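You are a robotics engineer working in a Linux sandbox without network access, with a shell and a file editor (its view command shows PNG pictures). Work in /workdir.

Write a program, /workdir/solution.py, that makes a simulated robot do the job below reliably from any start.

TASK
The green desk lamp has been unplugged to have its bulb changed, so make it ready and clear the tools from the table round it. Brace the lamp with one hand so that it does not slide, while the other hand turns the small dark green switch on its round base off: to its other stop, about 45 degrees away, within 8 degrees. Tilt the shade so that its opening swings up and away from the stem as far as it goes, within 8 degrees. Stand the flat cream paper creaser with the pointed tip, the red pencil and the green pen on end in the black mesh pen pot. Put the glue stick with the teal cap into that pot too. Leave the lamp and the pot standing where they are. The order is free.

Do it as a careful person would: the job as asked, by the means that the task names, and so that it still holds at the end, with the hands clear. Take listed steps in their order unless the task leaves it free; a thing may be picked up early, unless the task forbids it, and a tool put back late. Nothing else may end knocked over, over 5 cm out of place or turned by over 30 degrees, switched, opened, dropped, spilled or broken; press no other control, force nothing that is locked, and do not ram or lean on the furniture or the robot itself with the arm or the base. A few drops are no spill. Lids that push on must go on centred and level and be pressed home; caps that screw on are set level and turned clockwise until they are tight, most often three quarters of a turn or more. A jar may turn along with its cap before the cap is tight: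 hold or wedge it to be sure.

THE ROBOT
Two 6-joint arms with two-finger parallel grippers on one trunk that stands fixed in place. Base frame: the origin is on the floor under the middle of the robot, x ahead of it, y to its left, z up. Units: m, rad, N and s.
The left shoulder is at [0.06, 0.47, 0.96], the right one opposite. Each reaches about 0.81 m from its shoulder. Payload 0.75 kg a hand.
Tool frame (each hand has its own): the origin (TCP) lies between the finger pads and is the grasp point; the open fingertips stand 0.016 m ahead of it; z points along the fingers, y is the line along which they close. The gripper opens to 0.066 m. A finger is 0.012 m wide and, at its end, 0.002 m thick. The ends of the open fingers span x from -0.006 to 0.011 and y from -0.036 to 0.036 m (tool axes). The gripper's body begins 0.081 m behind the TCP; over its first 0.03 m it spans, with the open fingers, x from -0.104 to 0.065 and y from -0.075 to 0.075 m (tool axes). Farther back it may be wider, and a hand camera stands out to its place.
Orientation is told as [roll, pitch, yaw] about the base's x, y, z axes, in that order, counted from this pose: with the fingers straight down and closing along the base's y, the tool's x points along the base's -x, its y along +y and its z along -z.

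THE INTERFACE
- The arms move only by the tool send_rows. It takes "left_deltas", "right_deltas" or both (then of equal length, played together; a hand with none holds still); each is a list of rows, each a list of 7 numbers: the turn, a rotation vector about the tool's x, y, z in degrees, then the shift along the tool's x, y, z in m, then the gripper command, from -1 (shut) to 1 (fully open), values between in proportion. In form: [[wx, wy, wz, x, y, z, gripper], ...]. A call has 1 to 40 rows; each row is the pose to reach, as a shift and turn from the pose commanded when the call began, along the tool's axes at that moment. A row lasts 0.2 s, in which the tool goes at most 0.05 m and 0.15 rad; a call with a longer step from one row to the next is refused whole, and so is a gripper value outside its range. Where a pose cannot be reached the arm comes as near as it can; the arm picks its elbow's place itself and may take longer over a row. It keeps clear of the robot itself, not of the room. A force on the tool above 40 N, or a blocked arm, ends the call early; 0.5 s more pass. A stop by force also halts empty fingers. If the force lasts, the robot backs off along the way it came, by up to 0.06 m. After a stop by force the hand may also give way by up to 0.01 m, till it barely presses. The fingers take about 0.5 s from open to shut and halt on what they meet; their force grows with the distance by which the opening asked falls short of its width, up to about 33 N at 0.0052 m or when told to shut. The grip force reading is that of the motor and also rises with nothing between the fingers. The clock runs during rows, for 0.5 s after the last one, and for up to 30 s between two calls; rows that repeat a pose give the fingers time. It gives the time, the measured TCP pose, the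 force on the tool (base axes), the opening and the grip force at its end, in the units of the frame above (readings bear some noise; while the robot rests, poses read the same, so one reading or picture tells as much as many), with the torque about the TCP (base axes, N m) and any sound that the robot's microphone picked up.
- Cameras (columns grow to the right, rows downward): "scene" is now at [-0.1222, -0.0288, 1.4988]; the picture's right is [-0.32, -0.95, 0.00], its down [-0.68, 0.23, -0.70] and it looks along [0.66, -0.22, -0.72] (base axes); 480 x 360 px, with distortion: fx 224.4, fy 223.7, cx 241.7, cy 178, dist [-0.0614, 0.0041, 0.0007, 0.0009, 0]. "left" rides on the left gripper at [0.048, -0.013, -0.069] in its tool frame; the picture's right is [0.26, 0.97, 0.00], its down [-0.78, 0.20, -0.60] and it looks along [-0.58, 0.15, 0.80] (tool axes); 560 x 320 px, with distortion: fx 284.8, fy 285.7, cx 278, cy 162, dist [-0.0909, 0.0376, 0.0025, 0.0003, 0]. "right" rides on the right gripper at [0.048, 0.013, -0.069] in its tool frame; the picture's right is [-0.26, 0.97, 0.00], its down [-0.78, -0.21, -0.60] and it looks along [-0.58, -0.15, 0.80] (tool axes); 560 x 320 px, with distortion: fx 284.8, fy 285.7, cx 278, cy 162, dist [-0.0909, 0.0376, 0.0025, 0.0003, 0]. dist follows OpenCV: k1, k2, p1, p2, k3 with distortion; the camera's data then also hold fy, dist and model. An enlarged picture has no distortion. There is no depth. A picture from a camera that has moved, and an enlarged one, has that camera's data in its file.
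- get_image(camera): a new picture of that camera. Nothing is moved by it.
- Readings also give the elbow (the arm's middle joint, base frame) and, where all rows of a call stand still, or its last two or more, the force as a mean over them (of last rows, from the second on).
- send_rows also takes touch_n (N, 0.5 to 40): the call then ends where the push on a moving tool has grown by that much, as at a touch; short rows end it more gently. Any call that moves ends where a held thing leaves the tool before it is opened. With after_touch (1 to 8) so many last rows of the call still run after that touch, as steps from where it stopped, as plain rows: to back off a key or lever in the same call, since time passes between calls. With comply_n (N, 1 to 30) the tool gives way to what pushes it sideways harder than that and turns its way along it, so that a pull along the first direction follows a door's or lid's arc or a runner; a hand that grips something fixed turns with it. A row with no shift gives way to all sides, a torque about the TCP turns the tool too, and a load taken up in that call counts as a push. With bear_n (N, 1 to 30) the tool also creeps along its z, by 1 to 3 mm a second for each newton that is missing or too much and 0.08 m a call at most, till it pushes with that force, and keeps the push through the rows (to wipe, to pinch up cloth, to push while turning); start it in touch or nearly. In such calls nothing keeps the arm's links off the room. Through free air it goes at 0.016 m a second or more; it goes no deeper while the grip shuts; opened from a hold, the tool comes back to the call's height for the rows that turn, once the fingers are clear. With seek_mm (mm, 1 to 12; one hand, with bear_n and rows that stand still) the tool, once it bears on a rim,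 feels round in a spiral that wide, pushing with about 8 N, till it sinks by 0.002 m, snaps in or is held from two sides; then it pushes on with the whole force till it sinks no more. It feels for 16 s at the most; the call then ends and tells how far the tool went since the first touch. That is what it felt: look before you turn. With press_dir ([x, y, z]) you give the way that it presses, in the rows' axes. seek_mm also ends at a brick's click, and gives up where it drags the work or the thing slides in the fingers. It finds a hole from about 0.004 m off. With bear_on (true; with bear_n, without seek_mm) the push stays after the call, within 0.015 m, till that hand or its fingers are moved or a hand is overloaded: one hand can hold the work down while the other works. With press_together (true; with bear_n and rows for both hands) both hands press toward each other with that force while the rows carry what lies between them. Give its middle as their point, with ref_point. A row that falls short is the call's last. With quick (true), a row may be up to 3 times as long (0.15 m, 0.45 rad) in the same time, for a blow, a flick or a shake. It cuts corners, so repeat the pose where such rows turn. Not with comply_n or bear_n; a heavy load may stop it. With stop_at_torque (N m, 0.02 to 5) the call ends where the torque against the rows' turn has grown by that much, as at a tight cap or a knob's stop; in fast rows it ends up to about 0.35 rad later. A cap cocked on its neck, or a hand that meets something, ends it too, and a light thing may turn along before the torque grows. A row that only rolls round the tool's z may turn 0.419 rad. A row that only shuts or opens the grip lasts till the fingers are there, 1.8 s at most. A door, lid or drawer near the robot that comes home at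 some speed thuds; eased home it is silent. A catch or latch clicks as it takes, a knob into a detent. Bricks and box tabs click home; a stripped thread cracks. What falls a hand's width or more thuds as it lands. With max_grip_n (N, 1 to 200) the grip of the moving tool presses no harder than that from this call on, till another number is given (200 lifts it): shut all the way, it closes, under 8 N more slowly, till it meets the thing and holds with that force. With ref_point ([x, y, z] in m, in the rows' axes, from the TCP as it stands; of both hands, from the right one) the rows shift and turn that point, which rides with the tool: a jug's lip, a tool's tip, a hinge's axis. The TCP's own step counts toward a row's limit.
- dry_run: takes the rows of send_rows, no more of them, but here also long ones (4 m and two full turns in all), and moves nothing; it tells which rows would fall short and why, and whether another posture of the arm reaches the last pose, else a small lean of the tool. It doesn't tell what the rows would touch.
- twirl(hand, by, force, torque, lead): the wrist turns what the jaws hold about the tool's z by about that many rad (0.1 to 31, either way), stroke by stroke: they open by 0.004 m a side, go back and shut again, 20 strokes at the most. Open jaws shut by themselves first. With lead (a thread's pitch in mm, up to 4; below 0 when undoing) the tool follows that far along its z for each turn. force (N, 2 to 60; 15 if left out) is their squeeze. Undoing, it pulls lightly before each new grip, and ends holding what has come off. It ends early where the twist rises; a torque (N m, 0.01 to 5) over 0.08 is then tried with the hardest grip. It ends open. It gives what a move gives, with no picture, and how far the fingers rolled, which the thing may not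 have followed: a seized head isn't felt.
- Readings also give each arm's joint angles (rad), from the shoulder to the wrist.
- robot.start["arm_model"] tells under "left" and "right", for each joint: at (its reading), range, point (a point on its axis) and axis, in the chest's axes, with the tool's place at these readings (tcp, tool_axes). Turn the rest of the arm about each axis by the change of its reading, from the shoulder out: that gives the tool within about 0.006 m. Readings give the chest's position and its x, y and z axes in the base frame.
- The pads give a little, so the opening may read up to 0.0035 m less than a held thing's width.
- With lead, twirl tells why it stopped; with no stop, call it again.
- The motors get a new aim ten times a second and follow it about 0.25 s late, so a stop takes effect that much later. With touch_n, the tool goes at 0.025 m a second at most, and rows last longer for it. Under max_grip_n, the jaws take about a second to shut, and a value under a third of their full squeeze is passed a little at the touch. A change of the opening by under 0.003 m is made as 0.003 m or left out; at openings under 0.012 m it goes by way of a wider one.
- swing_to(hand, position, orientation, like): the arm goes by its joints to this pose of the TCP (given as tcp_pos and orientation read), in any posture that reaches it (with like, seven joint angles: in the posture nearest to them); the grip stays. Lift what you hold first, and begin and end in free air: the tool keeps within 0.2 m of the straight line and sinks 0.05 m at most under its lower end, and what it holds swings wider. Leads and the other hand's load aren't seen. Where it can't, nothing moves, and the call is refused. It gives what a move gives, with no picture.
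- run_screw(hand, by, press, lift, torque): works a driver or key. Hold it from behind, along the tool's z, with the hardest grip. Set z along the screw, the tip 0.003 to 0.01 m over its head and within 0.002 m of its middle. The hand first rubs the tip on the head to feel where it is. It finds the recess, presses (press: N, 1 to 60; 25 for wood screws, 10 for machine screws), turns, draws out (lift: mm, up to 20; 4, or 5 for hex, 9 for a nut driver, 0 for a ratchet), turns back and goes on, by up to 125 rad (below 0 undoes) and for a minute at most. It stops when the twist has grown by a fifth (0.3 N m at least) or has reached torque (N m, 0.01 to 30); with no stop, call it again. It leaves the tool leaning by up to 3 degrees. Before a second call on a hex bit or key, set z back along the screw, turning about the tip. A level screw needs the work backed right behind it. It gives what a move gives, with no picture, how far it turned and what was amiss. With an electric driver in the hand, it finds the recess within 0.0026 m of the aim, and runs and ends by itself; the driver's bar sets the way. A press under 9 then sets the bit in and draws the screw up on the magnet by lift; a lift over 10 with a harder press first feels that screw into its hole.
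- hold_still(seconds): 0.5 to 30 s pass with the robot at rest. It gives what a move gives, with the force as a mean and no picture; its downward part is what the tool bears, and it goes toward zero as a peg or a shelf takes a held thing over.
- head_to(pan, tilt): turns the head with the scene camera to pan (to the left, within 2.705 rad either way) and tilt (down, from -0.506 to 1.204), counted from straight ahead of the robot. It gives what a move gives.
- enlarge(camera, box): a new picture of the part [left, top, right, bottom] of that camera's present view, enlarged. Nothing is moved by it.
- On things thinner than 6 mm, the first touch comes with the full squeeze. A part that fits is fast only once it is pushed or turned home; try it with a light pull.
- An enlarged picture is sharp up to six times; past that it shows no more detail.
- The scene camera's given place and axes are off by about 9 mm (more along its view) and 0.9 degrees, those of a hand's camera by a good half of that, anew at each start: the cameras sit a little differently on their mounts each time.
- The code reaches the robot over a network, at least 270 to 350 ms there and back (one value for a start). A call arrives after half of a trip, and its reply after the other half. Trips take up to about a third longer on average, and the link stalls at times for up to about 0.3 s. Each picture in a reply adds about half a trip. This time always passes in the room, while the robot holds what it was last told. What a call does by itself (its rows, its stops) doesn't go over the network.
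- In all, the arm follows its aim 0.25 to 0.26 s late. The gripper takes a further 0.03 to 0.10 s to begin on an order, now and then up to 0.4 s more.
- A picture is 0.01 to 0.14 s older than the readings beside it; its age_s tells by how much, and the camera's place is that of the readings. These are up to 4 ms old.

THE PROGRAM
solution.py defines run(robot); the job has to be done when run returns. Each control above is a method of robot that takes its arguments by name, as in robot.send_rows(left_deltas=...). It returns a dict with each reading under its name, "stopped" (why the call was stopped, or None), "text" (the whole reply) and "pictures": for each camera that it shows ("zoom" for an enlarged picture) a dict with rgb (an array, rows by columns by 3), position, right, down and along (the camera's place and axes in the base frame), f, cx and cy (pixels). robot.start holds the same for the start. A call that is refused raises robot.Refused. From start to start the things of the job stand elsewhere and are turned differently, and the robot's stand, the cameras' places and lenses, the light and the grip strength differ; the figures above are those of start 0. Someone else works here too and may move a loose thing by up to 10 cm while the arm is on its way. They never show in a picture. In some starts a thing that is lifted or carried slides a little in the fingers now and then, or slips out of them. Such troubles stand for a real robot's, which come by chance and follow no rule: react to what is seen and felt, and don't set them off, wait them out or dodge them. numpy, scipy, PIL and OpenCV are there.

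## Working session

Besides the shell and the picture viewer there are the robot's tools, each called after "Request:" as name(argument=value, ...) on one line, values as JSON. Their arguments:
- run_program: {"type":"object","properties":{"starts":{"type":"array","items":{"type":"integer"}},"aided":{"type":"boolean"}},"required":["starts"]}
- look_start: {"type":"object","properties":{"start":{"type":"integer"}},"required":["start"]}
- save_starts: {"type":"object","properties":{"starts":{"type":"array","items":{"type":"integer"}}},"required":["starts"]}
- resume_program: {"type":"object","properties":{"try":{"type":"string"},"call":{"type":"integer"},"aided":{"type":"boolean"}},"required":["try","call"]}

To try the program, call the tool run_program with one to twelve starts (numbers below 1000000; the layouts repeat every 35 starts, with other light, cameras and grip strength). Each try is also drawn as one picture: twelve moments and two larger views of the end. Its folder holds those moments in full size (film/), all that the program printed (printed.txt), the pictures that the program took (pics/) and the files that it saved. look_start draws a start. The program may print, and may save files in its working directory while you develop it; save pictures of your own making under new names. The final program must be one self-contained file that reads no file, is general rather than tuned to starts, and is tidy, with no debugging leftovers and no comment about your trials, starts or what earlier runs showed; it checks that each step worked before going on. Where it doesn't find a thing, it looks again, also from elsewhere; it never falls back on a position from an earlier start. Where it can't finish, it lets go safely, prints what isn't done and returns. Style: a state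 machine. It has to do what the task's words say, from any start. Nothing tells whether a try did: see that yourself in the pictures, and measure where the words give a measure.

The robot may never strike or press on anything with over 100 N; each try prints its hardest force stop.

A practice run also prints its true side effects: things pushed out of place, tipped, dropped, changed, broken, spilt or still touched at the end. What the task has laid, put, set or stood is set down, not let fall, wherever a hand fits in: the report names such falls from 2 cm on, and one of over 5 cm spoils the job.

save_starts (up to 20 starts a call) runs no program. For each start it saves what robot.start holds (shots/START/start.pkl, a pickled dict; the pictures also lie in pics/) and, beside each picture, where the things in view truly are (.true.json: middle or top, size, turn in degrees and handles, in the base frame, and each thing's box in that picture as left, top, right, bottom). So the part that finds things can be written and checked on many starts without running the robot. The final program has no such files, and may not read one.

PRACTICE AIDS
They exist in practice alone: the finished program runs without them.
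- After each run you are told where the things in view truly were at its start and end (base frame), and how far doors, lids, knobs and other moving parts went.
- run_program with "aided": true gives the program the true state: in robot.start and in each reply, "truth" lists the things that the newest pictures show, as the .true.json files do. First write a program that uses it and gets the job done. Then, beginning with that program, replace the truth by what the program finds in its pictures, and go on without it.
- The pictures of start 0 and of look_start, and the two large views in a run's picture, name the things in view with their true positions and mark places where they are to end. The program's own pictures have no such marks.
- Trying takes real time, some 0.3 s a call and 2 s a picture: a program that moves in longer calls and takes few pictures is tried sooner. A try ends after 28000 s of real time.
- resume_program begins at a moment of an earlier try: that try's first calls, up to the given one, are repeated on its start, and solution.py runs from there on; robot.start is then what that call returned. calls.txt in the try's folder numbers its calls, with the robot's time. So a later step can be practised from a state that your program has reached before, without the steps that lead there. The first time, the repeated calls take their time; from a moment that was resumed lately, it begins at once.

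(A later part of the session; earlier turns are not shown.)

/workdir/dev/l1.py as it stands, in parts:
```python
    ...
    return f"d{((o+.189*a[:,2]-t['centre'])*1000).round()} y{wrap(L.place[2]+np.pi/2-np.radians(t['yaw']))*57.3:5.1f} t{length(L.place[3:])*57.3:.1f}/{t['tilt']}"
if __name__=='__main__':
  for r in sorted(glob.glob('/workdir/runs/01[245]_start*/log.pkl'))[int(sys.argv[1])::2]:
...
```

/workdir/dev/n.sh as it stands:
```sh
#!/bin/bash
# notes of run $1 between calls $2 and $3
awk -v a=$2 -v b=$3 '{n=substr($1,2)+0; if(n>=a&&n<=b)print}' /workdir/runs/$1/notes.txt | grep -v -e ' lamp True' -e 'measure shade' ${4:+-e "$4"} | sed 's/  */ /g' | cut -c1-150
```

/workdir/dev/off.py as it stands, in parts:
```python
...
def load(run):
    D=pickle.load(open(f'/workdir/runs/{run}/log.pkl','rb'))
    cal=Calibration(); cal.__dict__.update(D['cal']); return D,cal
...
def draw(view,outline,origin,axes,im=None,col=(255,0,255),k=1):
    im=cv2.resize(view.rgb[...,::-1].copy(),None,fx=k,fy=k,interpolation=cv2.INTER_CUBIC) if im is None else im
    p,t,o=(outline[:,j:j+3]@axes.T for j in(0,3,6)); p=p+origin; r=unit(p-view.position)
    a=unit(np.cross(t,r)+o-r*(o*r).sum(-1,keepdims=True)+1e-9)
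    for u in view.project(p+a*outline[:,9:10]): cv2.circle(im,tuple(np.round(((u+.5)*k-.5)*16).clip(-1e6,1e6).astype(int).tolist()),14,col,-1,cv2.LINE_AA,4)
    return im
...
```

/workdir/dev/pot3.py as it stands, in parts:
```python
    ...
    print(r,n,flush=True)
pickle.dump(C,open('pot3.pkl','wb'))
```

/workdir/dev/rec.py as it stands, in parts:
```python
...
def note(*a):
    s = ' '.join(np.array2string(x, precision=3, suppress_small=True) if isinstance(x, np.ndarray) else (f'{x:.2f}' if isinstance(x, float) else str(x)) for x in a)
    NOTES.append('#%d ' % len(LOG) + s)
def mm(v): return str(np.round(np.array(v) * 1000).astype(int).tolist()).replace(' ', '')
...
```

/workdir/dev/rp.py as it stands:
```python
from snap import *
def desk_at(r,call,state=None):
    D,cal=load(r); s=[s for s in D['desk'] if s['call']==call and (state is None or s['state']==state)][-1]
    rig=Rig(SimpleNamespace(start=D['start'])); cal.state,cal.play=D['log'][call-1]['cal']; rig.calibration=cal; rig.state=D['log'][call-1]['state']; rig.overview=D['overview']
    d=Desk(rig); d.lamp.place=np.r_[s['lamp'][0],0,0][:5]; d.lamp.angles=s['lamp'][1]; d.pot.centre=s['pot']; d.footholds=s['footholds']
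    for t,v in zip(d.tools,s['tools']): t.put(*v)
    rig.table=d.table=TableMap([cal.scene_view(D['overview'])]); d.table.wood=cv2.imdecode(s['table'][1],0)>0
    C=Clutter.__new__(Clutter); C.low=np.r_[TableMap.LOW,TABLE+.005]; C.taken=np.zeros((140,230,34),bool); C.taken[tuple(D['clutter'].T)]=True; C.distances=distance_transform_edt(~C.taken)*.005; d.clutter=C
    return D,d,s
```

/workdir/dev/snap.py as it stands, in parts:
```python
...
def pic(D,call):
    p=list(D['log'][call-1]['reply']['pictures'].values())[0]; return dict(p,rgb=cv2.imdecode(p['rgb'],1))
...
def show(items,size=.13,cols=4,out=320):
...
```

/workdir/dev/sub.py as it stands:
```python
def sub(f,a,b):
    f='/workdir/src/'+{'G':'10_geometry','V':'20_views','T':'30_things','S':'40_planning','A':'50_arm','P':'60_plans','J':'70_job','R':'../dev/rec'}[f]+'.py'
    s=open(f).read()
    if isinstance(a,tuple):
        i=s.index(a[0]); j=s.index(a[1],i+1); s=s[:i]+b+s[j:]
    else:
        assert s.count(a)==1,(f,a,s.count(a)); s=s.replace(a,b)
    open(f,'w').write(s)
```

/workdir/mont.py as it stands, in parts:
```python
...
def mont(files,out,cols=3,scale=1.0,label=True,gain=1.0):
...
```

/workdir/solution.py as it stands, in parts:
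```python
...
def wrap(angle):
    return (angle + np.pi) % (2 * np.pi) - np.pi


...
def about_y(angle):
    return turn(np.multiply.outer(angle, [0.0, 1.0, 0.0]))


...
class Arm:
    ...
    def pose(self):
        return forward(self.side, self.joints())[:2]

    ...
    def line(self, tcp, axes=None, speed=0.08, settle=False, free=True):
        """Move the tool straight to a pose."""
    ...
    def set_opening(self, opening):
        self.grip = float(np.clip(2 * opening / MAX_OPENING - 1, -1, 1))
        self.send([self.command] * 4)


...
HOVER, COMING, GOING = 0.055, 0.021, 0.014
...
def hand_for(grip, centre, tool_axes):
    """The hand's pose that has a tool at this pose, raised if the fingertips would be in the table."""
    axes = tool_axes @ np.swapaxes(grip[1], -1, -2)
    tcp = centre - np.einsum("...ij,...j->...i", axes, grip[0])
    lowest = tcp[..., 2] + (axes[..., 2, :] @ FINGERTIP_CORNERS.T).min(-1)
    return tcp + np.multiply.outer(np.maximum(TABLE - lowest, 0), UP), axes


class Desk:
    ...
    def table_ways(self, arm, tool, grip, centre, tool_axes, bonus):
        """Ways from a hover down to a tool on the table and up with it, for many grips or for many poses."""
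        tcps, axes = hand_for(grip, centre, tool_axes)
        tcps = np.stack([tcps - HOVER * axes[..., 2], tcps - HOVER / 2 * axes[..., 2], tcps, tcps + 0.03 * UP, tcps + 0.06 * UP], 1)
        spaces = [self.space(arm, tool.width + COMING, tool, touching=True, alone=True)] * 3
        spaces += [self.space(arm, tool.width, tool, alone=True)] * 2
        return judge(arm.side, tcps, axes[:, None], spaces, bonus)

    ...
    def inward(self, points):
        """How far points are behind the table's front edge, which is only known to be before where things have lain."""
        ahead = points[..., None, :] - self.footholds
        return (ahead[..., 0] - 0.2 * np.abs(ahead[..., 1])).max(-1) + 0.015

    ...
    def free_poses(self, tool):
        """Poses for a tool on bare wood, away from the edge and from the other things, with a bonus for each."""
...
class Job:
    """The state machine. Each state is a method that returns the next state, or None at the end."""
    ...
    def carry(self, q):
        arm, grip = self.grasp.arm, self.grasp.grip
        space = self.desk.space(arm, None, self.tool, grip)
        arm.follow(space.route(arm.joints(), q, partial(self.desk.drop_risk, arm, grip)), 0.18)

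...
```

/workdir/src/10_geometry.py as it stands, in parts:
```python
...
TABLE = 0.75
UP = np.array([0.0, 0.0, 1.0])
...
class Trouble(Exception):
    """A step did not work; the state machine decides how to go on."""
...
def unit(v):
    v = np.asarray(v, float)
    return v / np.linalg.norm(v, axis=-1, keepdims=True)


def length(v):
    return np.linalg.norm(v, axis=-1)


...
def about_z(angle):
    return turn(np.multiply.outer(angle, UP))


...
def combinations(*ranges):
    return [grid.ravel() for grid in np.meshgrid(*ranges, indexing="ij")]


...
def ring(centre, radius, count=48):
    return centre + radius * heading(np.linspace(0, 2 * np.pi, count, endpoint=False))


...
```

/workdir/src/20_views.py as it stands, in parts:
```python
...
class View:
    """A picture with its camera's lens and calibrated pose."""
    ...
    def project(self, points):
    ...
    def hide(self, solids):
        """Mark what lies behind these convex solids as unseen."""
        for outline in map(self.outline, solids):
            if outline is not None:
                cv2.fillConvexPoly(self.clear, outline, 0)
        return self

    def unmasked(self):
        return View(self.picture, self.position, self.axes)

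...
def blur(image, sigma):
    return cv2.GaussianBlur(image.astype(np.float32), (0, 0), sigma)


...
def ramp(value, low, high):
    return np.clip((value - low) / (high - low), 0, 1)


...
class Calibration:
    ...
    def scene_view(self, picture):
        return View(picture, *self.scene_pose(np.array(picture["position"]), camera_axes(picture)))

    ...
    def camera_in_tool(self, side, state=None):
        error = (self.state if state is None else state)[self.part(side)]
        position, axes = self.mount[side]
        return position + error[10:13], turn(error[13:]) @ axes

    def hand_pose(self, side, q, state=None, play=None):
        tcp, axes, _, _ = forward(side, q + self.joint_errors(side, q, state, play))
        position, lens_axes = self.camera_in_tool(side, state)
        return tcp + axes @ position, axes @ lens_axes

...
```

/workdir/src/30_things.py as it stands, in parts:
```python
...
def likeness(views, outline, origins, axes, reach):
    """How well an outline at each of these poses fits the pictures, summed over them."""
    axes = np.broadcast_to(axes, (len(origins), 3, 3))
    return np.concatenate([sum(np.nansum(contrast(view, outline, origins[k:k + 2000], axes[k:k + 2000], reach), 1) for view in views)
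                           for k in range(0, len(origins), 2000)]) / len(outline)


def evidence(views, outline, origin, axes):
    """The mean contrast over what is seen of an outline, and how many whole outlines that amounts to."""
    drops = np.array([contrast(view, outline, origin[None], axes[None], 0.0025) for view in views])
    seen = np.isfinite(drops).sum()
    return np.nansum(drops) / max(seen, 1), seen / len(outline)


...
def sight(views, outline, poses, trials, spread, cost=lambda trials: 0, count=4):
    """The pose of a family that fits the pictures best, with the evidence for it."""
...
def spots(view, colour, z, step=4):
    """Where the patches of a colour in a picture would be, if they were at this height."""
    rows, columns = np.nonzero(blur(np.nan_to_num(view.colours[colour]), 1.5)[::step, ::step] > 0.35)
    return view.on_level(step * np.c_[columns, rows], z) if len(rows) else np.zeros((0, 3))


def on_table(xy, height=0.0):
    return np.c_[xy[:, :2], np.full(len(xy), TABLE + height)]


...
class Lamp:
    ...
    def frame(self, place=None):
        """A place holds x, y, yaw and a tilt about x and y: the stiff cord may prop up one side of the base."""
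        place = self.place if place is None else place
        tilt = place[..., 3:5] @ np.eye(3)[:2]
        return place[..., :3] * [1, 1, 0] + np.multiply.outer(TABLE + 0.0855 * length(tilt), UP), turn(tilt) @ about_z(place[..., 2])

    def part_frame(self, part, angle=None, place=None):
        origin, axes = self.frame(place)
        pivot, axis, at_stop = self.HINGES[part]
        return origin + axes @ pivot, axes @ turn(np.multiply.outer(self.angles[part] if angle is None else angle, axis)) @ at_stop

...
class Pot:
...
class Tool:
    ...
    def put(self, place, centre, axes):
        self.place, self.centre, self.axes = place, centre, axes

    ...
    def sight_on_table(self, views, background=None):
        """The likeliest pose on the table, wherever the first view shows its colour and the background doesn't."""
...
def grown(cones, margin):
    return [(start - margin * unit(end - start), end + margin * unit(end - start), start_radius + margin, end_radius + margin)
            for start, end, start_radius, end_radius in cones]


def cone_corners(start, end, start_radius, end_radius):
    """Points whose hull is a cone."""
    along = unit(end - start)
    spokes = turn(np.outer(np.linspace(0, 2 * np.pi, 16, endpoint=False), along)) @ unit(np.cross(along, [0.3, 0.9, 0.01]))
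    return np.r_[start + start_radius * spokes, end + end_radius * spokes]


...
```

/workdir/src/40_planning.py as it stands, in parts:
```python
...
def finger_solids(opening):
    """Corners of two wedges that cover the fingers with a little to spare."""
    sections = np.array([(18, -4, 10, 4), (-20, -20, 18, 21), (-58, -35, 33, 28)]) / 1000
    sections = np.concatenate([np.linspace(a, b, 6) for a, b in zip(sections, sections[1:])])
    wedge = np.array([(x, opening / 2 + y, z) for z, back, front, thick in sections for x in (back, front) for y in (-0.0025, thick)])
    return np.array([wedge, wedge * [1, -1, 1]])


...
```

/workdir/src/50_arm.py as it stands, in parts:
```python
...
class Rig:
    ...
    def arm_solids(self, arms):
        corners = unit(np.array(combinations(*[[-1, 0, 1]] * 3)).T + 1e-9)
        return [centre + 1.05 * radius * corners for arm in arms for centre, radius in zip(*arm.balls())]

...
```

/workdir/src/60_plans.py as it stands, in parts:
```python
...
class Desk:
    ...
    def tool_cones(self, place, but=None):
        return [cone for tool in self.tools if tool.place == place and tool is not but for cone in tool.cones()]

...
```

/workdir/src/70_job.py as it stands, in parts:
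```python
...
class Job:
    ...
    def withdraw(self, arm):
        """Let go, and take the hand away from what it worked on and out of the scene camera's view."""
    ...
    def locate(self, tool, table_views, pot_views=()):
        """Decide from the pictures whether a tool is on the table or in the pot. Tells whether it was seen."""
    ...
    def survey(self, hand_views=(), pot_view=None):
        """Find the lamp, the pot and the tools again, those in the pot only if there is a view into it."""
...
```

```bash
cd /workdir/dev; cat > pot4.py <<'EOF'
from snap import *
C=pickle.load(open('pot3.pkl','rb'))
def mk(v): return View(dict(v[0],rgb=cv2.imdecode(v[0]['rgb'],1)),v[1],v[2],cv2.imdecode(v[3],0))
def edges(v,s1=0.8,s2=1.3,eps=.02):
    im=np.log(blur(v.rgb,s1)+10)
    gy,gx=np.gradient(im,axis=(0,1))
    a,b,c=(blur(m.mean(-1),s2) for m in (gx*gx-gy*gy,2*gx*gy,gx*gx+gy*gy))
    return np.where((v.clear>0)[...,None],np.dstack([a,b])/(c+eps**2)[...,None],np.float32('nan')).astype(np.float32)
def along(v,E,centres,z,rad,n=36):
    pts=centres[:,None]+ring(z*UP,rad,n)
    px=v.project(pts); t=unit(np.roll(px,1,1)-np.roll(px,-1,1)+1e-9)
    e=cv2.remap(E,px.astype(np.float32),None,cv2.INTER_LINEAR,borderValue=(np.nan,np.nan))
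    return np.nansum(e[...,0]*(t[...,1]**2-t[...,0]**2)-2*e[...,1]*t[...,0]*t[...,1],1)/n
if __name__=='__main__':
  R=[]
  for r,call,kind,k,v,t in C:
    v=mk(v); E=edges(v)
    half=[.13,.13] if k>1 else None
    xy=t[:2]+np.array(combinations(*[np.arange(-.132,.13,.003)]*2)).T if half else np.array([.48,0])+np.array(combinations(np.arange(-.3,.3,.003),np.arange(-.5,.5,.003))).T
    c=on_table(xy)
    g=likeness([v],Pot.OUTLINE,c,np.eye(3),.003)
    rim=np.concatenate([along(v,E,c[i:i+5000],.096,.0385) for i in range(0,len(c),5000)])
    base=np.concatenate([along(v,E,c[i:i+5000],.002,.0385) for i in range(0,len(c),5000)])
    d=length(xy-t[:2]); T=d<.014; F=d>.03
    seen=evidence([v],Pot.OUTLINE,t,np.eye(3))[1]
    keepT=np.flatnonzero(T); keepF=np.flatnonzero(F); sc=g+.4*rim+.2*base
    keepF=np.unique(np.r_[[keepF[np.argsort(-m[keepF])[:150]] for m in (g,rim,sc,base)]].ravel())
    R.append(dict(r=r,call=call,kind=kind,k=k,seen=seen,T=np.c_[g,rim,base,xy-t[:2]][keepT],F=np.c_[g,rim,base,xy-t[:2]][keepF]))
  pickle.dump(R,open('pot4.pkl','wb'))
EOF
time python3 pot4.py; cat > pot5.py <<'EOF'
import pickle,numpy as np
np.set_printoptions(precision=2,suppress=True,linewidth=200)
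R=pickle.load(open('pot4.pkl','rb'))
for kind in ('table','close','hand'):
  for w in ([1,0,0],[0,1,0],[0,0,1],[1,.3,0],[1,.5,0],[1,.5,.25],[1,1,.5],[1,1,0]):
    X=[r for r in R if r['kind']==kind and r['seen']>.6]
    t=np.array([(r['T'][:,:3]@w).max() for r in X]); f=np.array([(r['F'][:,:3]@w).max() for r in X])
    e=np.array([r['T'][(r['T'][:,:3]@w).argmax(),3:] for r in X])*1000
    k=(f/t).argmax()
    print(kind,len(X),w,'true',np.percentile(t,[0,5,50]),'false',np.percentile(f,[50,95,100]),'ratio',np.percentile(f/t,[50,95,100]),'err',e.mean(0),np.percentile(np.hypot(*e.T),[50,95,100]),X[k]['r'],X[k]['call'])
EOF
python3 pot5.py
```

```text
table 211 [1, 0, 0] true [0.06 0.14 0.26] false [0.11 0.17 0.22] ratio [0.44 1.17 2.1 ] err [0.85 0.79] [ 3.    6.71 13.42] 016_start31 283
table 211 [0, 1, 0] true [0.2  0.71 0.88] false [0.67 0.78 0.84] ratio [0.77 0.95 2.91] err [-0.91 -0.63] [ 3.    6.71 13.42] 016_start32 247
table 211 [0, 0, 1] true [0.18 0.62 0.74] false [0.56 0.66 0.7 ] ratio [0.75 0.95 3.07] err [1.39 0.34] [ 3.    8.25 13.42] 016_start32 40
table 211 [1, 0.3, 0] true [0.12 0.36 0.5 ] false [0.21 0.26 0.28] ratio [0.41 0.58 1.48] err [0.37 0.29] [ 3.    6.71 13.42] 016_start32 247
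table 211 [1, 0.5, 0] true [0.14 0.51 0.66] false [0.31 0.4  0.43] ratio [0.49 0.63 1.96] err [0.21 0.12] [ 3.    6.71 13.42] 016_start32 247
table 211 [1, 0.5, 0.25] true [0.16 0.67 0.84] false [0.33 0.45 0.49] ratio [0.41 0.52 1.96] err [0.27 0.01] [ 3.    6.71 13.42] 016_start32 247
table 211 [1, 1, 0.5] true [0.28 1.18 1.47] false [0.68 0.86 0.94] ratio [0.47 0.59 2.13] err [-0.03 -0.19] [ 3.    6.71 13.42] 016_start32 247
table 211 [1, 1, 0] true [0.22 0.88 1.1 ] false [0.63 0.78 0.82] ratio [0.6  0.72 2.55] err [-0.11 -0.12] [ 3.    6.71 13.42] 016_start32 247
close 132 [1, 0, 0] true [0.07 0.17 0.24] false [0.1  0.16 0.18] ratio [0.39 0.97 1.3 ] err [0.52 0.16] [ 3.    7.96 13.42] 016_start32 155
close 132 [0, 1, 0] true [0.23 0.43 0.71] false [0.66 0.76 0.8 ] ratio [0.94 1.51 2.82] err [-1.57 -0.61] [ 3.    6.71 12.37] 016_start32 155
close 132 [0, 0, 1] true [0.24 0.58 0.72] false [0.48 0.62 0.68] ratio [0.66 0.93 2.44] err [1.18 0.23] [ 3.    8.72 13.42] 016_start32 58
close 132 [1, 0.3, 0] true [0.12 0.31 0.44] false [0.19 0.25 0.29] ratio [0.43 0.65 1.25] err [0.   0.02] [ 3.    6.71 13.42] 016_start32 155
close 132 [1, 0.5, 0] true [0.17 0.38 0.59] false [0.31 0.39 0.41] ratio [0.52 0.84 1.55] err [-0.14 -0.05] [ 3.    6.71 13.42] 016_start32 155
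close 132 [1, 0.5, 0.25] true [0.23 0.55 0.76] false [0.33 0.43 0.5 ] ratio [0.44 0.6  1.55] err [-0.07 -0.09] [ 3.    6.71 13.42] 016_start32 155
close 132 [1, 1, 0.5] true [0.4  0.91 1.27] false [0.68 0.84 0.97] ratio [0.53 0.73 1.67] err [-0.3 -0.2] [ 3.    6.71 13.42] 016_start32 155
close 132 [1, 1, 0] true [0.29 0.57 0.94] false [0.62 0.76 0.78] ratio [0.68 1.12 2.04] err [-0.52 -0.16] [ 3.    7.51 13.42] 016_start32 155
hand 128 [1, 0, 0] true [0.04 0.2  0.28] false [0.12 0.18 0.2 ] ratio [0.45 0.77 3.9 ] err [-0.68 -0.49] [ 3.    6.71 13.42] 016_start32 249
hand 128 [0, 1, 0] true [0.21 0.52 0.74] false [0.33 0.38 0.47] ratio [0.44 0.67 1.67] err [-0.89 -0.16] [ 3.    7.86 12.  ] 016_start32 249
hand 128 [0, 0, 1] true [0.07 0.31 0.5 ] false [0.45 0.6  0.64] ratio [0.9  1.65 5.62] err [-0.59 -1.2 ] [ 3.62 12.37 13.42] 016_start32 249
hand 128 [1, 0.3, 0] true [0.08 0.36 0.49] false [0.15 0.22 0.24] ratio [0.31 0.56 2.82] err [-0.96 -0.47] [ 3.    6.71 13.42] 016_start32 249
hand 128 [1, 0.5, 0] true [0.12 0.47 0.63] false [0.2  0.27 0.31] ratio [0.31 0.5  2.36] err [-0.87 -0.54] [ 3.    6.71 13.42] 016_start32 249
hand 128 [1, 0.5, 0.25] true [0.11 0.56 0.74] false [0.23 0.35 0.41] ratio [0.32 0.56 3.02] err [-1.01 -0.4 ] [ 3.    6.71 13.42] 016_start32 249
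hand 128 [1, 1, 0.5] true [0.19 0.92 1.21] false [0.4  0.56 0.68] ratio [0.33 0.54 2.83] err [-1.01 -0.35] [ 3.    6.71 13.42] 016_start32 249
hand 128 [1, 1, 0] true [0.23 0.74 1.  ] false [0.34 0.42 0.52] ratio [0.34 0.56 1.97] err [-0.77 -0.8 ] [ 3.    6.71 12.  ] 016_start32 249
real	6m10.767s
user	6m12.761s
sys	0m11.396s
```

```bash
cd /workdir/dev; grep -e ' pot ' -e 'table pencil' ../runs/016_start32/notes.txt | head -8 | sed 's/  */ /g'; sed -i "s/r\['seen'\]>.6\]/r['seen']>.6 and r['r']!='016_start32']/; s/for w in (.*/for w in ([1,0,0],[1,.3,.15],[1,.5,.25],[1,.5,.5],[1,.35,.35],[1,1,.5]):/" pot5.py; python3 pot5.py
```

```text
#16 pot True [400,236,750] [0.297 1. ] T[387,228,799] y81 t0
#17 table pencil c0.51 s1.00 [409,135,754] [-1. 0.02 0. ] T[396,128,754] y180 t0
#40 pot True [388,226,750] [0.321 1. ] T[387,228,799] y81 t0
#41 table pencil c0.31 s1.00 [420,126,754] [-1. 0. 0.] T[396,128,754] y180 t0
#58 pot True [388,226,750] [0.319 1. ] T[387,228,799] y81 t0
#63 pot True [388,226,750] [0.313 0.56 ] T[387,228,799] y81 t0
#73 pot True [390,227,750] [0.293 1. ] T[387,228,799] y81 t0
#75 table pencil c0.19 s2.00 [412,125,754] [ 1. -0.01 0. ] T[396,128,754] y180 t0
table 205 [1, 0, 0] true [0.1  0.18 0.26] false [0.11 0.17 0.22] ratio [0.44 1.01 2.1 ] err [1.06 0.65] [3.   6.71 9.49] 016_start31 283
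table 205 [1, 0.3, 0.15] true [0.42 0.5  0.6 ] false [0.22 0.28 0.32] ratio [0.36 0.51 0.74] err [0.66 0.35] [3.   6.71 9.49] 016_start31 283
table 205 [1, 0.5, 0.25] true [0.64 0.71 0.84] false [0.33 0.45 0.49] ratio [0.41 0.51 0.6 ] err [0.58 0.11] [3.   6.03 9.49] 016_start28 16
table 205 [1, 0.5, 0.5] true [0.8  0.87 1.03] false [0.38 0.49 0.56] ratio [0.38 0.48 0.58] err [0.6  0.17] [3.   5.88 9.49] 016_start31 283
table 205 [1, 0.35, 0.35] true [0.59 0.67 0.79] false [0.28 0.37 0.41] ratio [0.35 0.5  0.66] err [0.68 0.24] [3.   6.57 9.49] 016_start31 283
table 205 [1, 1, 0.5] true [1.16 1.23 1.47] false [0.67 0.86 0.93] ratio [0.47 0.57 0.64] err [ 0.27 -0.12] [3.   5.12 9.49] 012_start2 20
close 128 [1, 0, 0] true [0.15 0.18 0.25] false [0.1  0.16 0.18] ratio [0.39 0.89 1.05] err [0.8  0.38] [ 3.    6.71 12.37] 016_start31 230
close 128 [1, 0.3, 0.15] true [0.39 0.42 0.55] false [0.21 0.27 0.31] ratio [0.38 0.52 0.67] err [0.47 0.12] [ 3.    6.71 12.37] 016_start23 84
close 128 [1, 0.5, 0.25] true [0.53 0.58 0.76] false [0.33 0.43 0.46] ratio [0.44 0.54 0.71] err [0.3  0.05] [3.   6.71 9.49] 015_start9 84
close 128 [1, 0.5, 0.5] true [0.68 0.74 0.92] false [0.37 0.49 0.52] ratio [0.4  0.52 0.61] err [0.38 0.02] [3.   6.71 9.49] 015_start9 84
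close 128 [1, 0.35, 0.35] true [0.54 0.57 0.72] false [0.27 0.35 0.4 ] ratio [0.38 0.5  0.58] err [0.47 0.12] [ 3.    6.71 12.37] 016_start23 84
close 128 [1, 1, 0.5] true [0.88 0.97 1.28] false [0.68 0.84 0.88] ratio [0.52 0.66 0.87] err [ 0.07 -0.07] [3.   6.71 9.49] 015_start9 84
hand 123 [1, 0, 0] true [0.18 0.21 0.28] false [0.12 0.18 0.2 ] ratio [0.43 0.7  0.88] err [-0.41 -0.78] [3.   4.24 9.49] 016_start24 233
hand 123 [1, 0.3, 0.15] true [0.39 0.43 0.56] false [0.18 0.27 0.32] ratio [0.32 0.51 0.62] err [-0.49 -0.54] [3.   4.24 9.49] 012_start0 327
hand 123 [1, 0.5, 0.25] true [0.53 0.58 0.76] false [0.23 0.34 0.41] ratio [0.31 0.49 0.58] err [-0.56 -0.49] [3.   4.24 8.49] 012_start0 327
hand 123 [1, 0.5, 0.5] true [0.65 0.67 0.89] false [0.31 0.48 0.55] ratio [0.36 0.57 0.69] err [-0.51 -0.56] [3.   4.24 8.49] 012_start0 327
hand 123 [1, 0.35, 0.35] true [0.52 0.53 0.7 ] false [0.25 0.38 0.44] ratio [0.36 0.57 0.71] err [-0.49 -0.59] [3.   4.24 9.49] 012_start0 327
hand 123 [1, 1, 0.5] true [0.87 0.95 1.25] false [0.39 0.54 0.63] ratio [0.32 0.48 0.55] err [-0.56 -0.49] [3.   4.24 8.49] 016_start22 257
```

```bash
cd /workdir/dev; cat > ed.py <<'EOF'
from sub import sub
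sub('V','''    def project(self, points):
''','''    @cached_property
    def edges(self):
        """For each pixel, the way across the edges there as a vector at twice its angle; NaN where it is unseen."""
        down, right = np.gradient(np.log(blur(self.rgb, 0.8) + 10), axis=(0, 1))
        cosine, sine, total = (blur(term.mean(-1), 1.3) for term in (right ** 2 - down ** 2, 2 * right * down, right ** 2 + down ** 2))
        return np.where(self.clear[..., None] > 0, np.dstack([cosine, sine]) / (total[..., None] + 0.0004), np.float32("nan"))

    def project(self, points):
''')
sub('V','''    def outline(self, points):
''','''    def edges_along(self, loops):
        """How well the picture's edges follow rows of points that form closed curves, from -1 to 1 at each point."""
        pixels = self.project(loops)
        x, y = np.moveaxis(unit(np.roll(pixels, 1, 1) - np.roll(pixels, -1, 1) + 1e-9), -1, 0)
        edges = cv2.remap(self.edges, pixels.astype(np.float32), None, cv2.INTER_LINEAR, borderValue=(np.nan, np.nan))
        return edges[..., 0] * (y * y - x * x) - 2 * edges[..., 1] * x * y

    def outline(self, points):
''')
sub('T',('''    def find(self, views):
        """Look for the pot near''','''        if best.seen > 0.7 or'''),'''    @staticmethod
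    def roundness(views, xy):
        """How well edges follow the foot and the rim of a pot at each of these places."""
        return np.concatenate([sum(np.nansum(view.edges_along(on_table(xy[k:k + 2000])[:, None] + ring(z * UP, 0.0385, 36)), 1)
                                   for view in views for z in (0.002, 0.096)) for k in range(0, len(xy), 2000)]) / 72

    def find(self, views):
        """Look for the pot near where it was, or else all over the table. Tells whether it was found."""
        around, extent = (self.centre[:2], [0.13, 0.13]) if self.found else (np.array([0.48, 0.0]), [0.3, 0.5])
        trials = around + np.array(combinations(*[np.arange(-half, half, 0.004) for half in extent])).T
        best = sight(views, self.OUTLINE, lambda xy: (on_table(xy), about_z(0 * xy[:, 0])), trials, [0.002] * 2,
                     lambda xy: 0.15 * self.found * ramp(length(xy - around), 0.005, 0.03) - self.roundness(views, xy))
        if best.seen < 0.5 or best.clarity + self.roundness(views, best.values[None])[0] / best.seen < 0.62:
            return False
''')
EOF
python3 ed.py; cat > pot6.py <<'EOF'
from pot4 import *
R=[]; prev={}
for r,call,kind,k,v,t in C[int(sys.argv[1])::2]:
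    v=mk(v); P=Pot(); 
    if k>1: P.found=True; P.centre=t+(0 if call%3 else np.array([.06,-.06,0]))+[.003,0,0]
    c0=P.centre; t0=time.time(); ok=P.find([v]); cl,seen=evidence([v],P.OUTLINE,P.centre,np.eye(3)); sc=cl+P.roundness([v],P.centre[None])[0]/max(seen,.01)
    R.append((r,call,kind,ok,(P.centre-t)[:2]*1000,sc,seen,time.time()-t0))
    if not ok or (length(P.centre-t)>.012 and r!='016_start32'): print(*R[-1], 'trueseen', evidence([v],P.OUTLINE,t,np.eye(3))[1], flush=True)
for kind in ('table','close','hand'):
    X=[x for x in R if x[2]==kind and x[3] and x[0]!='016_start32']
    print(kind,len(X),np.mean([x[4] for x in X],0),np.percentile([length(x[4]) for x in X],[50,95,100]),np.percentile([x[5] for x in X],[0,5,50]),np.percentile([x[7] for x in X],[50,100]))
EOF
(OMP_NUM_THREADS=1 python3 pot6.py 0 > /tmp/o0 & OMP_NUM_THREADS=1 python3 pot6.py 1 > /tmp/o1; wait); cat /tmp/o0 /tmp/o1
```

```text
table 108 [0.779 0.146] [2.247 5.288 9.887] [0.83  0.879 1.063] [0.637 1.541]
close 60 [0.358 0.009] [2.067 5.802 8.365] [0.626 0.888 1.026] [0.498 0.562]
hand 61 [-0.691 -0.532] [2.489 4.744 6.157] [0.643 0.701 0.921] [0.499 0.585]
014_start10 84 close False [ 63. -60.] 0.019860510100370144 0.67 0.439678430557251 trueseen 0.49
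table 97 [0.677 0.217] [1.844 5.211 7.258] [0.833 0.887 1.066] [0.621 1.407]
close 69 [ 0.297 -0.047] [ 2.382  5.737 10.669] [0.835 0.862 1.022] [0.45  0.527]
hand 62 [-0.507 -0.457] [2.401 4.959 7.907] [0.639 0.674 0.881] [0.464 0.525]
```

```bash
cd /workdir/dev; cat > ed.py <<'EOF'
from sub import sub
sub('T',('''        if best.seen < 0.5 or best.clarity + self''','''        self.found = True
        return True


class Tool'''),'''        stayed = self.found and length(best.centre - self.centre) < 0.02
        if best.seen < 0.5 or best.clarity + self.roundness(views, best.values[None])[0] / best.seen < (0.45 if stayed else 0.62):
            return False
        if best.seen > 0.7 or not stayed:
            self.centre = best.centre
''')
EOF
python3 ed.py; grep -e 'pencil' -e '!!' ../runs/016_start32/notes.txt | sed 's/  */ /g' | head -40; rm -f ../v/a.png; python3 -c "
from snap import *
show([('016_start32',17,'table','pencil'),('016_start32',41,'table','pencil'),('016_start32',75,'table','pencil')],size=.16,out=400,cols=3)"
```

```text
#17 table pencil c0.51 s1.00 [409,135,754] [-1. 0.02 0. ] T[396,128,754] y180 t0
#17 inpot pencil c0.06 s1.00 [402,209,840] [ 0.06 0.01 -1. ] T[396,128,754] y180 t0
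#41 table pencil c0.31 s1.00 [420,126,754] [-1. 0. 0.] T[396,128,754] y180 t0
#41 inpot pencil c0.07 s1.00 [397,218,839] [ 0.14 -0.03 -0.99] T[396,128,754] y180 t0
#75 table pencil c0.19 s2.00 [412,125,754] [ 1. -0.01 0. ] T[396,128,754] y180 t0
#75 inpot pencil c0.06 s2.00 [389,211,837] [-0.25 0.03 0.97] T[396,128,754] y180 t0
#106 inpot pencil c0.10 s1.00 [408,227,839] [-0.15 -0.06 0.99] T[396,128,754] y180 t0
#136 inpot pencil c0.10 s1.00 [406,225,838] [-0.17 -0.08 0.98] T[396,128,754] y180 t0
#167 table pencil c0.18 s2.00 [419,125,754] [ 1. -0.01 0. ] T[396,128,754] y180 t0
#167 inpot pencil c0.08 s2.00 [385,210,836] [-0.31 0. 0.95] T[396,128,754] y180 t0
#202 table pencil c0.07 s1.97 [419,125,754] [-1. 0.01 0. ] T[396,128,754] y180 t0
#202 inpot pencil c0.06 s2.00 [376,221,834] [ 0.26 0.26 -0.93] T[396,128,754] y180 t0
#202 == search pencil t629 cpu135 mb339
#210 table pencil c0.06 s1.97 [420,125,754] [-1. 0.01 0. ] T[396,128,754] y180 t0
#210 inpot pencil c0.06 s2.00 [381,207,834] [ 0.36 0.04 -0.93] T[396,128,754] y180 t0
#212 table pencil c0.17 s0.68 [769,54,754] [-0.18 0.98 0. ] T[396,128,754] y180 t0
#212 inpot pencil c0.05 s1.00 [420,215,835] [0.22 0.25 0.94] T[396,128,754] y180 t0
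#214 table pencil c0.42 s1.00 [399,126,754] [-1. 0.01 0. ] T[396,128,754] y180 t0
#214 inpot pencil c0.09 s1.00 [391,210,838] [-0.01 -0.21 -0.98] T[396,128,754] y180 t0
#216 table pencil c0.52 s0.97 [396,127,754] [-1. 0.01 0. ] T[396,128,754] y180 t0
#216 inpot pencil c0.10 s1.00 [393,208,825] [ 0.39 -0.4 0.83] T[396,128,754] y180 t0
#217 == reach pencil t681 cpu148 mb339
#221 near pencil c0.73 s2.56 [404,126,754] [-1. 0.01 0. ] [7,-1,0] T[396,128,754] y180 t0
#221 == take pencil t695 cpu153 mb339
#228 grip pencil c0.39 s1.24 [375,96,811] [-1. 0. -0.02] [4,0,3,-1,0,-1,-1,0] T[369,97,813] y180 t3
#228 == aim pencil t712 cpu155 mb339
#232 grip pencil c0.35 s1.50 [402,255,962] [0.13 0.07 0.99] [2,1,6,0,0,0,0,0] T[397,257,969] y31 t82
#232 == insert pencil t727 cpu159 mb343
#236 grip pencil c0.39 s1.38 [376,245,844] [0.16 0.07 0.98] [0,0,0,-2,-1,0,0,1] T[373,249,850] y29 t82
#236 == release pencil t739 cpu160 mb343
#239 == check_pot pencil t750 cpu160 mb343
#249 table pencil c0.41 s2.00 [440,268,754] [0.93 0.38 0. ] T[397,248,829] y17 t60
#249 inpot pencil c0.83 s2.00 [399,246,829] [0.47 0.14 0.87] T[397,248,829] y17 t60
#249 == choose pencil t769 cpu168 mb343
#249 == report pencil t769 cpu168 mb343
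```

View /workdir/v/a.png

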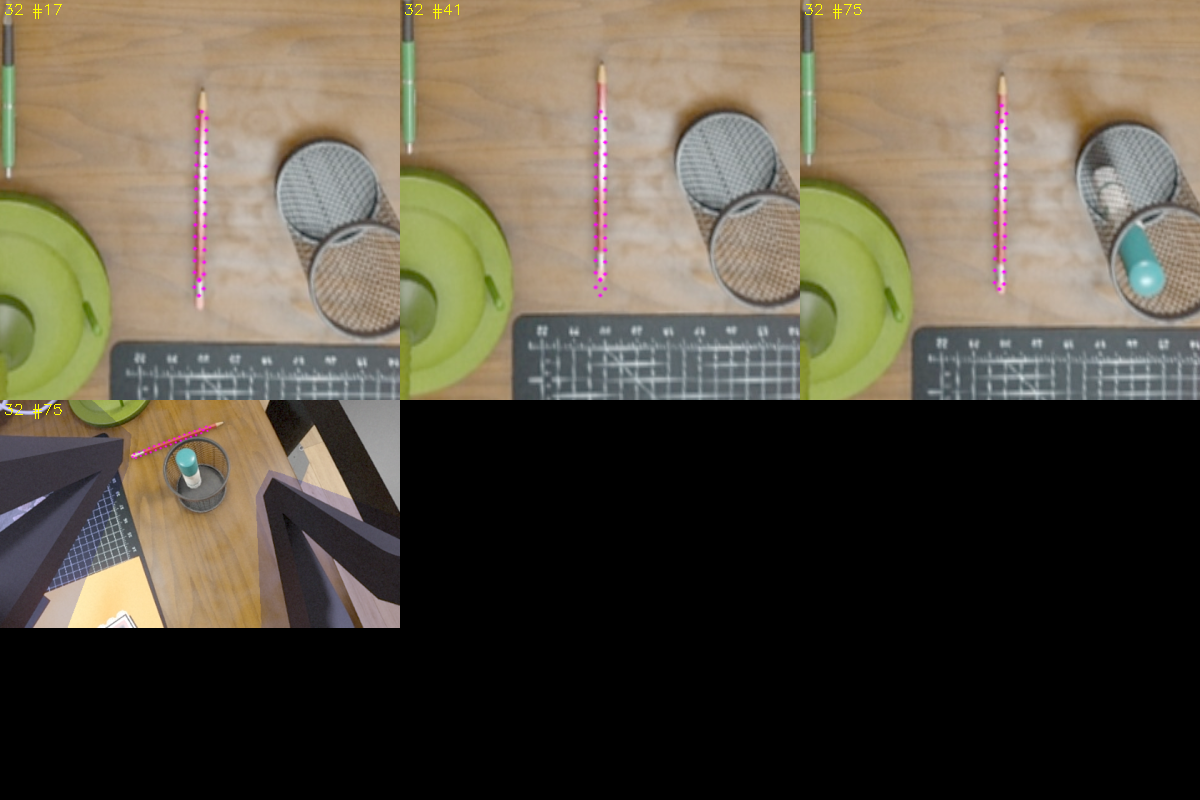

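```bash
cd /workdir/dev; cat > ed.py <<'EOF'
from sub import sub
sub('T','''        self.place, self.centre, self.axes = None, np.zeros(3), np.eye(3)
''','''        self.place, self.centre, self.axes = None, np.zeros(3), np.eye(3)
        self.background = None
''')
sub('T',('''    def sight_on_table(self, views, background=None):''','''            marks = marks[np.all('''),'''    def sight_on_table(self, views):
        """The likeliest pose on the table, wherever the views show its colour and its background (the table without it) doesn't."""
        found, background = [SimpleNamespace(clarity=0, seen=0)], self.background
        for upright in (False, True)[:1 + self.stands]:
            height = self.length / 2 + self.colour_at if upright else self.thickness / 2
            marks = np.concatenate([spots(view, self.colour, TABLE + height) for view in views])
''')
sub('P','''        self.table, self.background, self.clutter = None, None, None
''','''        self.table, self.clutter = None, None
''')
sub('J','''        outside = tool.sight_on_table(table_views, self.desk.background)
        plain = outside.clarity > 0.5 and outside.seen > 0.5 and length((outside.centre - self.pot.centre)[:2]) > Pot.RADIUS
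''','''        outside = tool.sight_on_table(table_views)
        plain = outside.clarity > 0.5 and outside.seen > 0.5 and length((outside.centre - self.pot.centre)[:2]) > Pot.RADIUS
        # Glare can wash a tool's colour out, so a faint trace will do where it lay before.
        if not plain and tool.place == "table" and evidence(table_views, tool.outline, tool.centre, tool.axes)[0] > 0.2:
            return True
''')
sub('J','''            else:
                self.locate(tool, [table] + pot_views[1:] * (tool.place != "table"), pot_views)
''','''            elif not self.locate(tool, [table] + pot_views[1:] * (tool.place != "table"), pot_views) and hand_views:
                self.locate(tool, hand_views)
''')
sub('J','''        self.survey(views)
''','''        for tool in self.desk.tools:
            tool.place = None
        self.survey(views)
''')
sub('J','''        tools = grown(self.desk.tool_cones("table"), 0.008)
        self.desk.background = self.desk.table.unmasked().hide([cone_corners(*cone) for cone in tools])
''','''        background = self.desk.table.unmasked().hide([cone_corners(*cone) for cone in grown(self.desk.tool_cones("table"), 0.008)])
        for tool in self.desk.tools:
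            tool.background = background if tool.place else None
''')
sub('J','''        if found.clarity < 0.45 or length(found.centre - tool.centre) > 0.015:
            raise Trouble(f"the {tool.name} is not where it was")
        tool.put("table", found.centre, found.axes)
        return self.take
''','''        if found.clarity < 0.45:
            tool.place = None
            raise Trouble(f"the {tool.name} is not where it was")
        as_planned = length(found.centre - tool.centre) < 0.015
        tool.put("table", found.centre, found.axes)
        if as_planned:
            return self.take
        self.withdraw(arm)
        return self.choose
''')
EOF
python3 ed.py; ./n.sh 016_start23 92 112; sed -n '/def sight_lamp/,/return self.lamp.offset/p' ../src/70_job.py; grep ' lamp ' ../runs/016_start23/notes.txt | head -12 | sed 's/  */ /g'
```

```text
#94 pot True [448,177,750] [0.231 1. ] T[447,174,799] y137 t0
#96 table glue stick c0.65 s2.00 [465,166,798] [ 0. -0. 1.] T[466,164,802] y105 t0
#96 inpot glue stick c0.67 s2.00 [465,166,802] [ 0.01 -0.01 1. ] T[466,164,802] y105 t0
#96 table pen c0.79 s1.00 [348,17,755] [ 0.19 -0.98 0. ] T[345,15,755] y-78 t0
#96 table paper creaser c0.82 s1.00 [465,-264,752] [ 0.84 -0.54 0. ] T[462,-268,752] y-33 t0
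#96 table pencil c0.99 s1.00 [320,238,754] [-0.24 0.97 0. ] T[320,236,754] y103 t0
#96 == choose glue stick t264 cpu75 mb348
#96 == brace switch t264 cpu75 mb348
#96 push l az-60 t60 0.27 [0. 0.] brace r az72 t80 2.01 [489,-101,878]
#97 r open 0.04 0.05
#98 r [473,-151,889] miss [1,1,1] F1 n2
#99 look -1 True [-3,-1,0]
#100 offset [0,-3,3]
#101 r [487,-104,880] miss [-2,0,-1] F7 n9
#102 r [489,-104,883] miss [1,1,2] F4 n2
#103 r [488,-104,881] miss [-1,1,1] F1 n2
#104 r open 0.00 0.01
#104 == push switch t294 cpu78 mb348
#105 l open 0.00 0.00
#106 l [521,-35,850] miss [0,-1,4] F5 n3
#107 look 1 False [0,0,0]
#108 lamp False [486,-96] 183.87 [-0.3 -0.4] T[490,-100,939] y-176 t0
#108 !! the lamp has been moved
#108 == recover switch t304 cpu80 mb348
#109 == review switch t308 cpu80 mb348
#110 l [300,471,1158] miss [-1,1,0] F4 n3
#111 r open 0.03 0.03
#112 r [473,-156,889] miss [1,0,-2] F6 n9
    def sight_lamp(self, arm, low):
        """Look at the lamp from close by, at its base if low. Gives by how much it seems shifted to that hand."""
        before = self.lamp.place.copy()
        hand = self.rig.hand_look(arm)
        if not self.lamp.track([self.part_close_up("switch")] + [hand] * low) or length((self.lamp.place - before)[:2]) > 0.012:
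            raise Trouble("the lamp has been moved")
        return self.lamp.offset(hand, 0.002 if low else 0.005)
#64 lamp True [491,-94] 185.46 [-0.3 -0.9] T[491,-100,939] y-176 t0
#94 lamp True [492,-96] 184.33 [-0.2 -0.9] T[491,-100,939] y-176 t0
#100 lamp True [492,-96] 184.70 [-0.1 -0.4] T[491,-100,939] y-176 t0
#108 lamp False [486,-96] 183.87 [-0.3 -0.4] T[490,-100,939] y-176 t0
#108 !! the lamp has been moved
#116 lamp True [489,-95] 184.08 [-0.2 -0.9] T[490,-100,939] y-176 t0
#121 lamp True [490,-96] 184.78 [-0. -0.4] T[490,-100,939] y-176 t0
#127 lamp True [487,-96] 184.33 [-0.3 -1.1] T[489,-100,939] y-176 t0
#145 lamp True [489,-95] 186.54 [-0.1 -0.9] T[489,-99,939] y-176 t0
#150 lamp True [489,-96] 186.16 [-0.1 -0.4] T[489,-99,939] y-176 t0
#157 lamp True [488,-96] 185.88 [-0.1 -0.3] T[488,-99,939] y-176 t0
#175 lamp True [489,-95] 186.06 [ 0. -0.2] T[488,-99,939] y-177 t0
```

```bash
cd /workdir/dev; rm -f ../v/a.png; python3 -c "
from rp import *
D,d,s=desk_at('016_start23',104,'push')
cal=d.rig.calibration; cal.state,cal.play=D['log'][107]['cal']
e=D['log'][106]; p=pic(D,107); q=rq(e,'left')
clear=View(p,*cal.camera_in_tool(1)).hide(finger_solids(0)).clear
h=View(p,*cal.hand_pose(1,q),clear)
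d.rig.state=D['log'][105]['state']; h.hide(d.rig.arm_solids([d.arms[1]]))
z=cal.scene_view(pic(D,108)).hide(d.rig.arm_solids(d.arms))
L=d.lamp
for v in (h,z): print(evidence([v],L.BASE,*L.frame()))
ims=[]
for v in (h,z):
    im=(255*(v.rgb[...,::-1]/255.)**.6).astype(np.uint8); im[v.clear==0]=im[v.clear==0]*[1,.7,.7]
    im=draw(v,np.r_[L.BASE,L.STALK],*L.frame(),im); im=draw(v,L.OUTLINES['switch'],*L.part_frame('switch'),im); ims.append(cv2.resize(im,(560,im.shape[0]*560//im.shape[1])))
mont(ims,'/workdir/v/a.png',2)
"
```

```text
(np.float64(0.15496509725397284), np.float64(0.4125))
(np.float64(0.5421851171206121), np.float64(0.9125))
```

View /workdir/v/a.png

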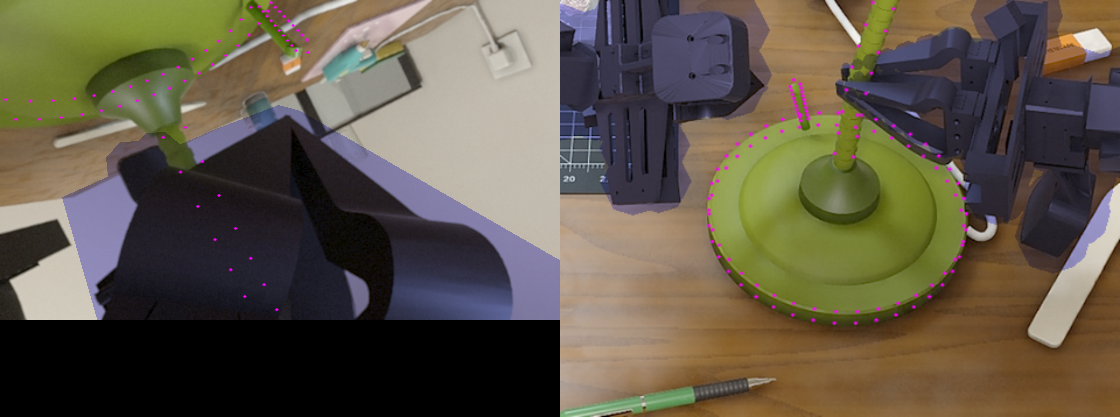

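```bash
cd /workdir/dev; cat > ed.py <<'EOF'
from sub import sub
sub('T','''        """Refine where the lamp stands. Tells whether it is still about there."""''','''        """Refine where the lamp stands. Tells whether the first view shows it still about there."""''')
sub('T','''        clarity, seen = evidence(views, self.BASE, *self.frame())''','''        clarity, seen = evidence(views[:1], self.BASE, *self.frame())''')
sub('G','''from functools import''','''"""Make the desk lamp ready and put the tools round it into the pen pot.

The parts, in order: geometry and kinematics; pictures and the calibration of arms and cameras
against the table's grain; outlines of the things and their search in the pictures; keeping clear;
moving; planning the steps; and the state machine (Job) that does the steps and checks each of them.
"""

from functools import''')
EOF
python3 ed.py; cd ..; cat src/*.py > /tmp/all.py; python3 - <<'EOF'
import ast,re,collections
s=open('/tmp/all.py').read(); t=ast.parse(s)
names=set()
for n in ast.walk(t):
    if isinstance(n,(ast.FunctionDef,ast.ClassDef)): names.add(n.name)
    elif isinstance(n,ast.Name) and isinstance(n.ctx,ast.Store): names.add(n.id)
    elif isinstance(n,ast.Attribute) and isinstance(n.ctx,ast.Store): names.add(n.attr)
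    elif isinstance(n,ast.arg): names.add(n.arg)
    elif isinstance(n,ast.alias): names.add(n.asname or n.name)
used=collections.Counter()
for n in ast.walk(t):
    if isinstance(n,ast.Name) and isinstance(n.ctx,ast.Load): used[n.id]+=1
    elif isinstance(n,ast.Attribute) and isinstance(n.ctx,ast.Load): used[n.attr]+=1
print([n for n in names if not used[n]])
for f in ast.walk(t):
    if isinstance(f,ast.FunctionDef):
        st={n.id for n in ast.walk(f) if isinstance(n,ast.Name) and isinstance(n.ctx,ast.Store)}|{a.arg for a in f.args.args}
        ld={n.id for n in ast.walk(f) if isinstance(n,ast.Name) and isinstance(n.ctx,ast.Load)}
        if st-ld-{'_','self'}: print(f.name,st-ld)
L=[len(l) for l in s.split('\n')]; print(len(L),max(L),[sum(l>k for l in L) for k in (100,120,130,140)])
EOF
```

```text
['_', 'wrap']
1994 149 [267, 86, 40, 9]
```

```bash
cd /workdir/dev; cat > ed.py <<'EOF'
from sub import sub
sub('G','''def wrap(angle):
    return (angle + np.pi) % (2 * np.pi) - np.pi


''','')
EOF
python3 ed.py; cat > lay.py <<'EOF'


# ---- practice fixture: lean the glue stick on the table and let it topple, to practise taking it as it lies
_take = Job.take
def take(self):
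    r = _take(self)
    if self.task == 'glue stick' and not getattr(self, 'laid', False):
        self.laid = True
        arm, tool, grip = self.grasp.arm, self.tool, self.grasp.grip
        centres, axes, bonus = self.desk.free_poses(tool)
        axes = axes @ about_y(0.6); centres = centres - 0.0 * UP
        bonus = bonus - 3 * length(centres - arm.pose()[0]) + 10 * np.minimum(self.desk.inward(centres), 0.15)
        q, merits = self.desk.table_ways(arm, tool, grip, centres, axes, bonus)
        k = merits.argmax(); note('fixture', merits[k], mm(centres[k]))
        self.carry(q[k, -1]); tcp, ax = hand_for(grip, centres[k], axes[k])
        arm.line(tcp, ax, 0.04, free=False); arm.way_out = [-HOVER * ax[:, 2]]
        arm.set_opening(0.06); tool.place = None
        return self.review
    return r
Job.take = take
EOF
cd ..; cat src/*.py dev/rec.py dev/lay.py > solution.py; python3 -c "import solution"; which black ruff autopep8 yapf
```

```text
which: no black in (/usr/local/sbin:/usr/local/bin:/usr/sbin:/usr/bin:/sbin:/bin)
which: no ruff in (/usr/local/sbin:/usr/local/bin:/usr/sbin:/usr/bin:/sbin:/bin)
which: no autopep8 in (/usr/local/sbin:/usr/local/bin:/usr/sbin:/usr/bin:/sbin:/bin)
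which: no yapf in (/usr/local/sbin:/usr/local/bin:/usr/sbin:/usr/bin:/sbin:/bin)
```

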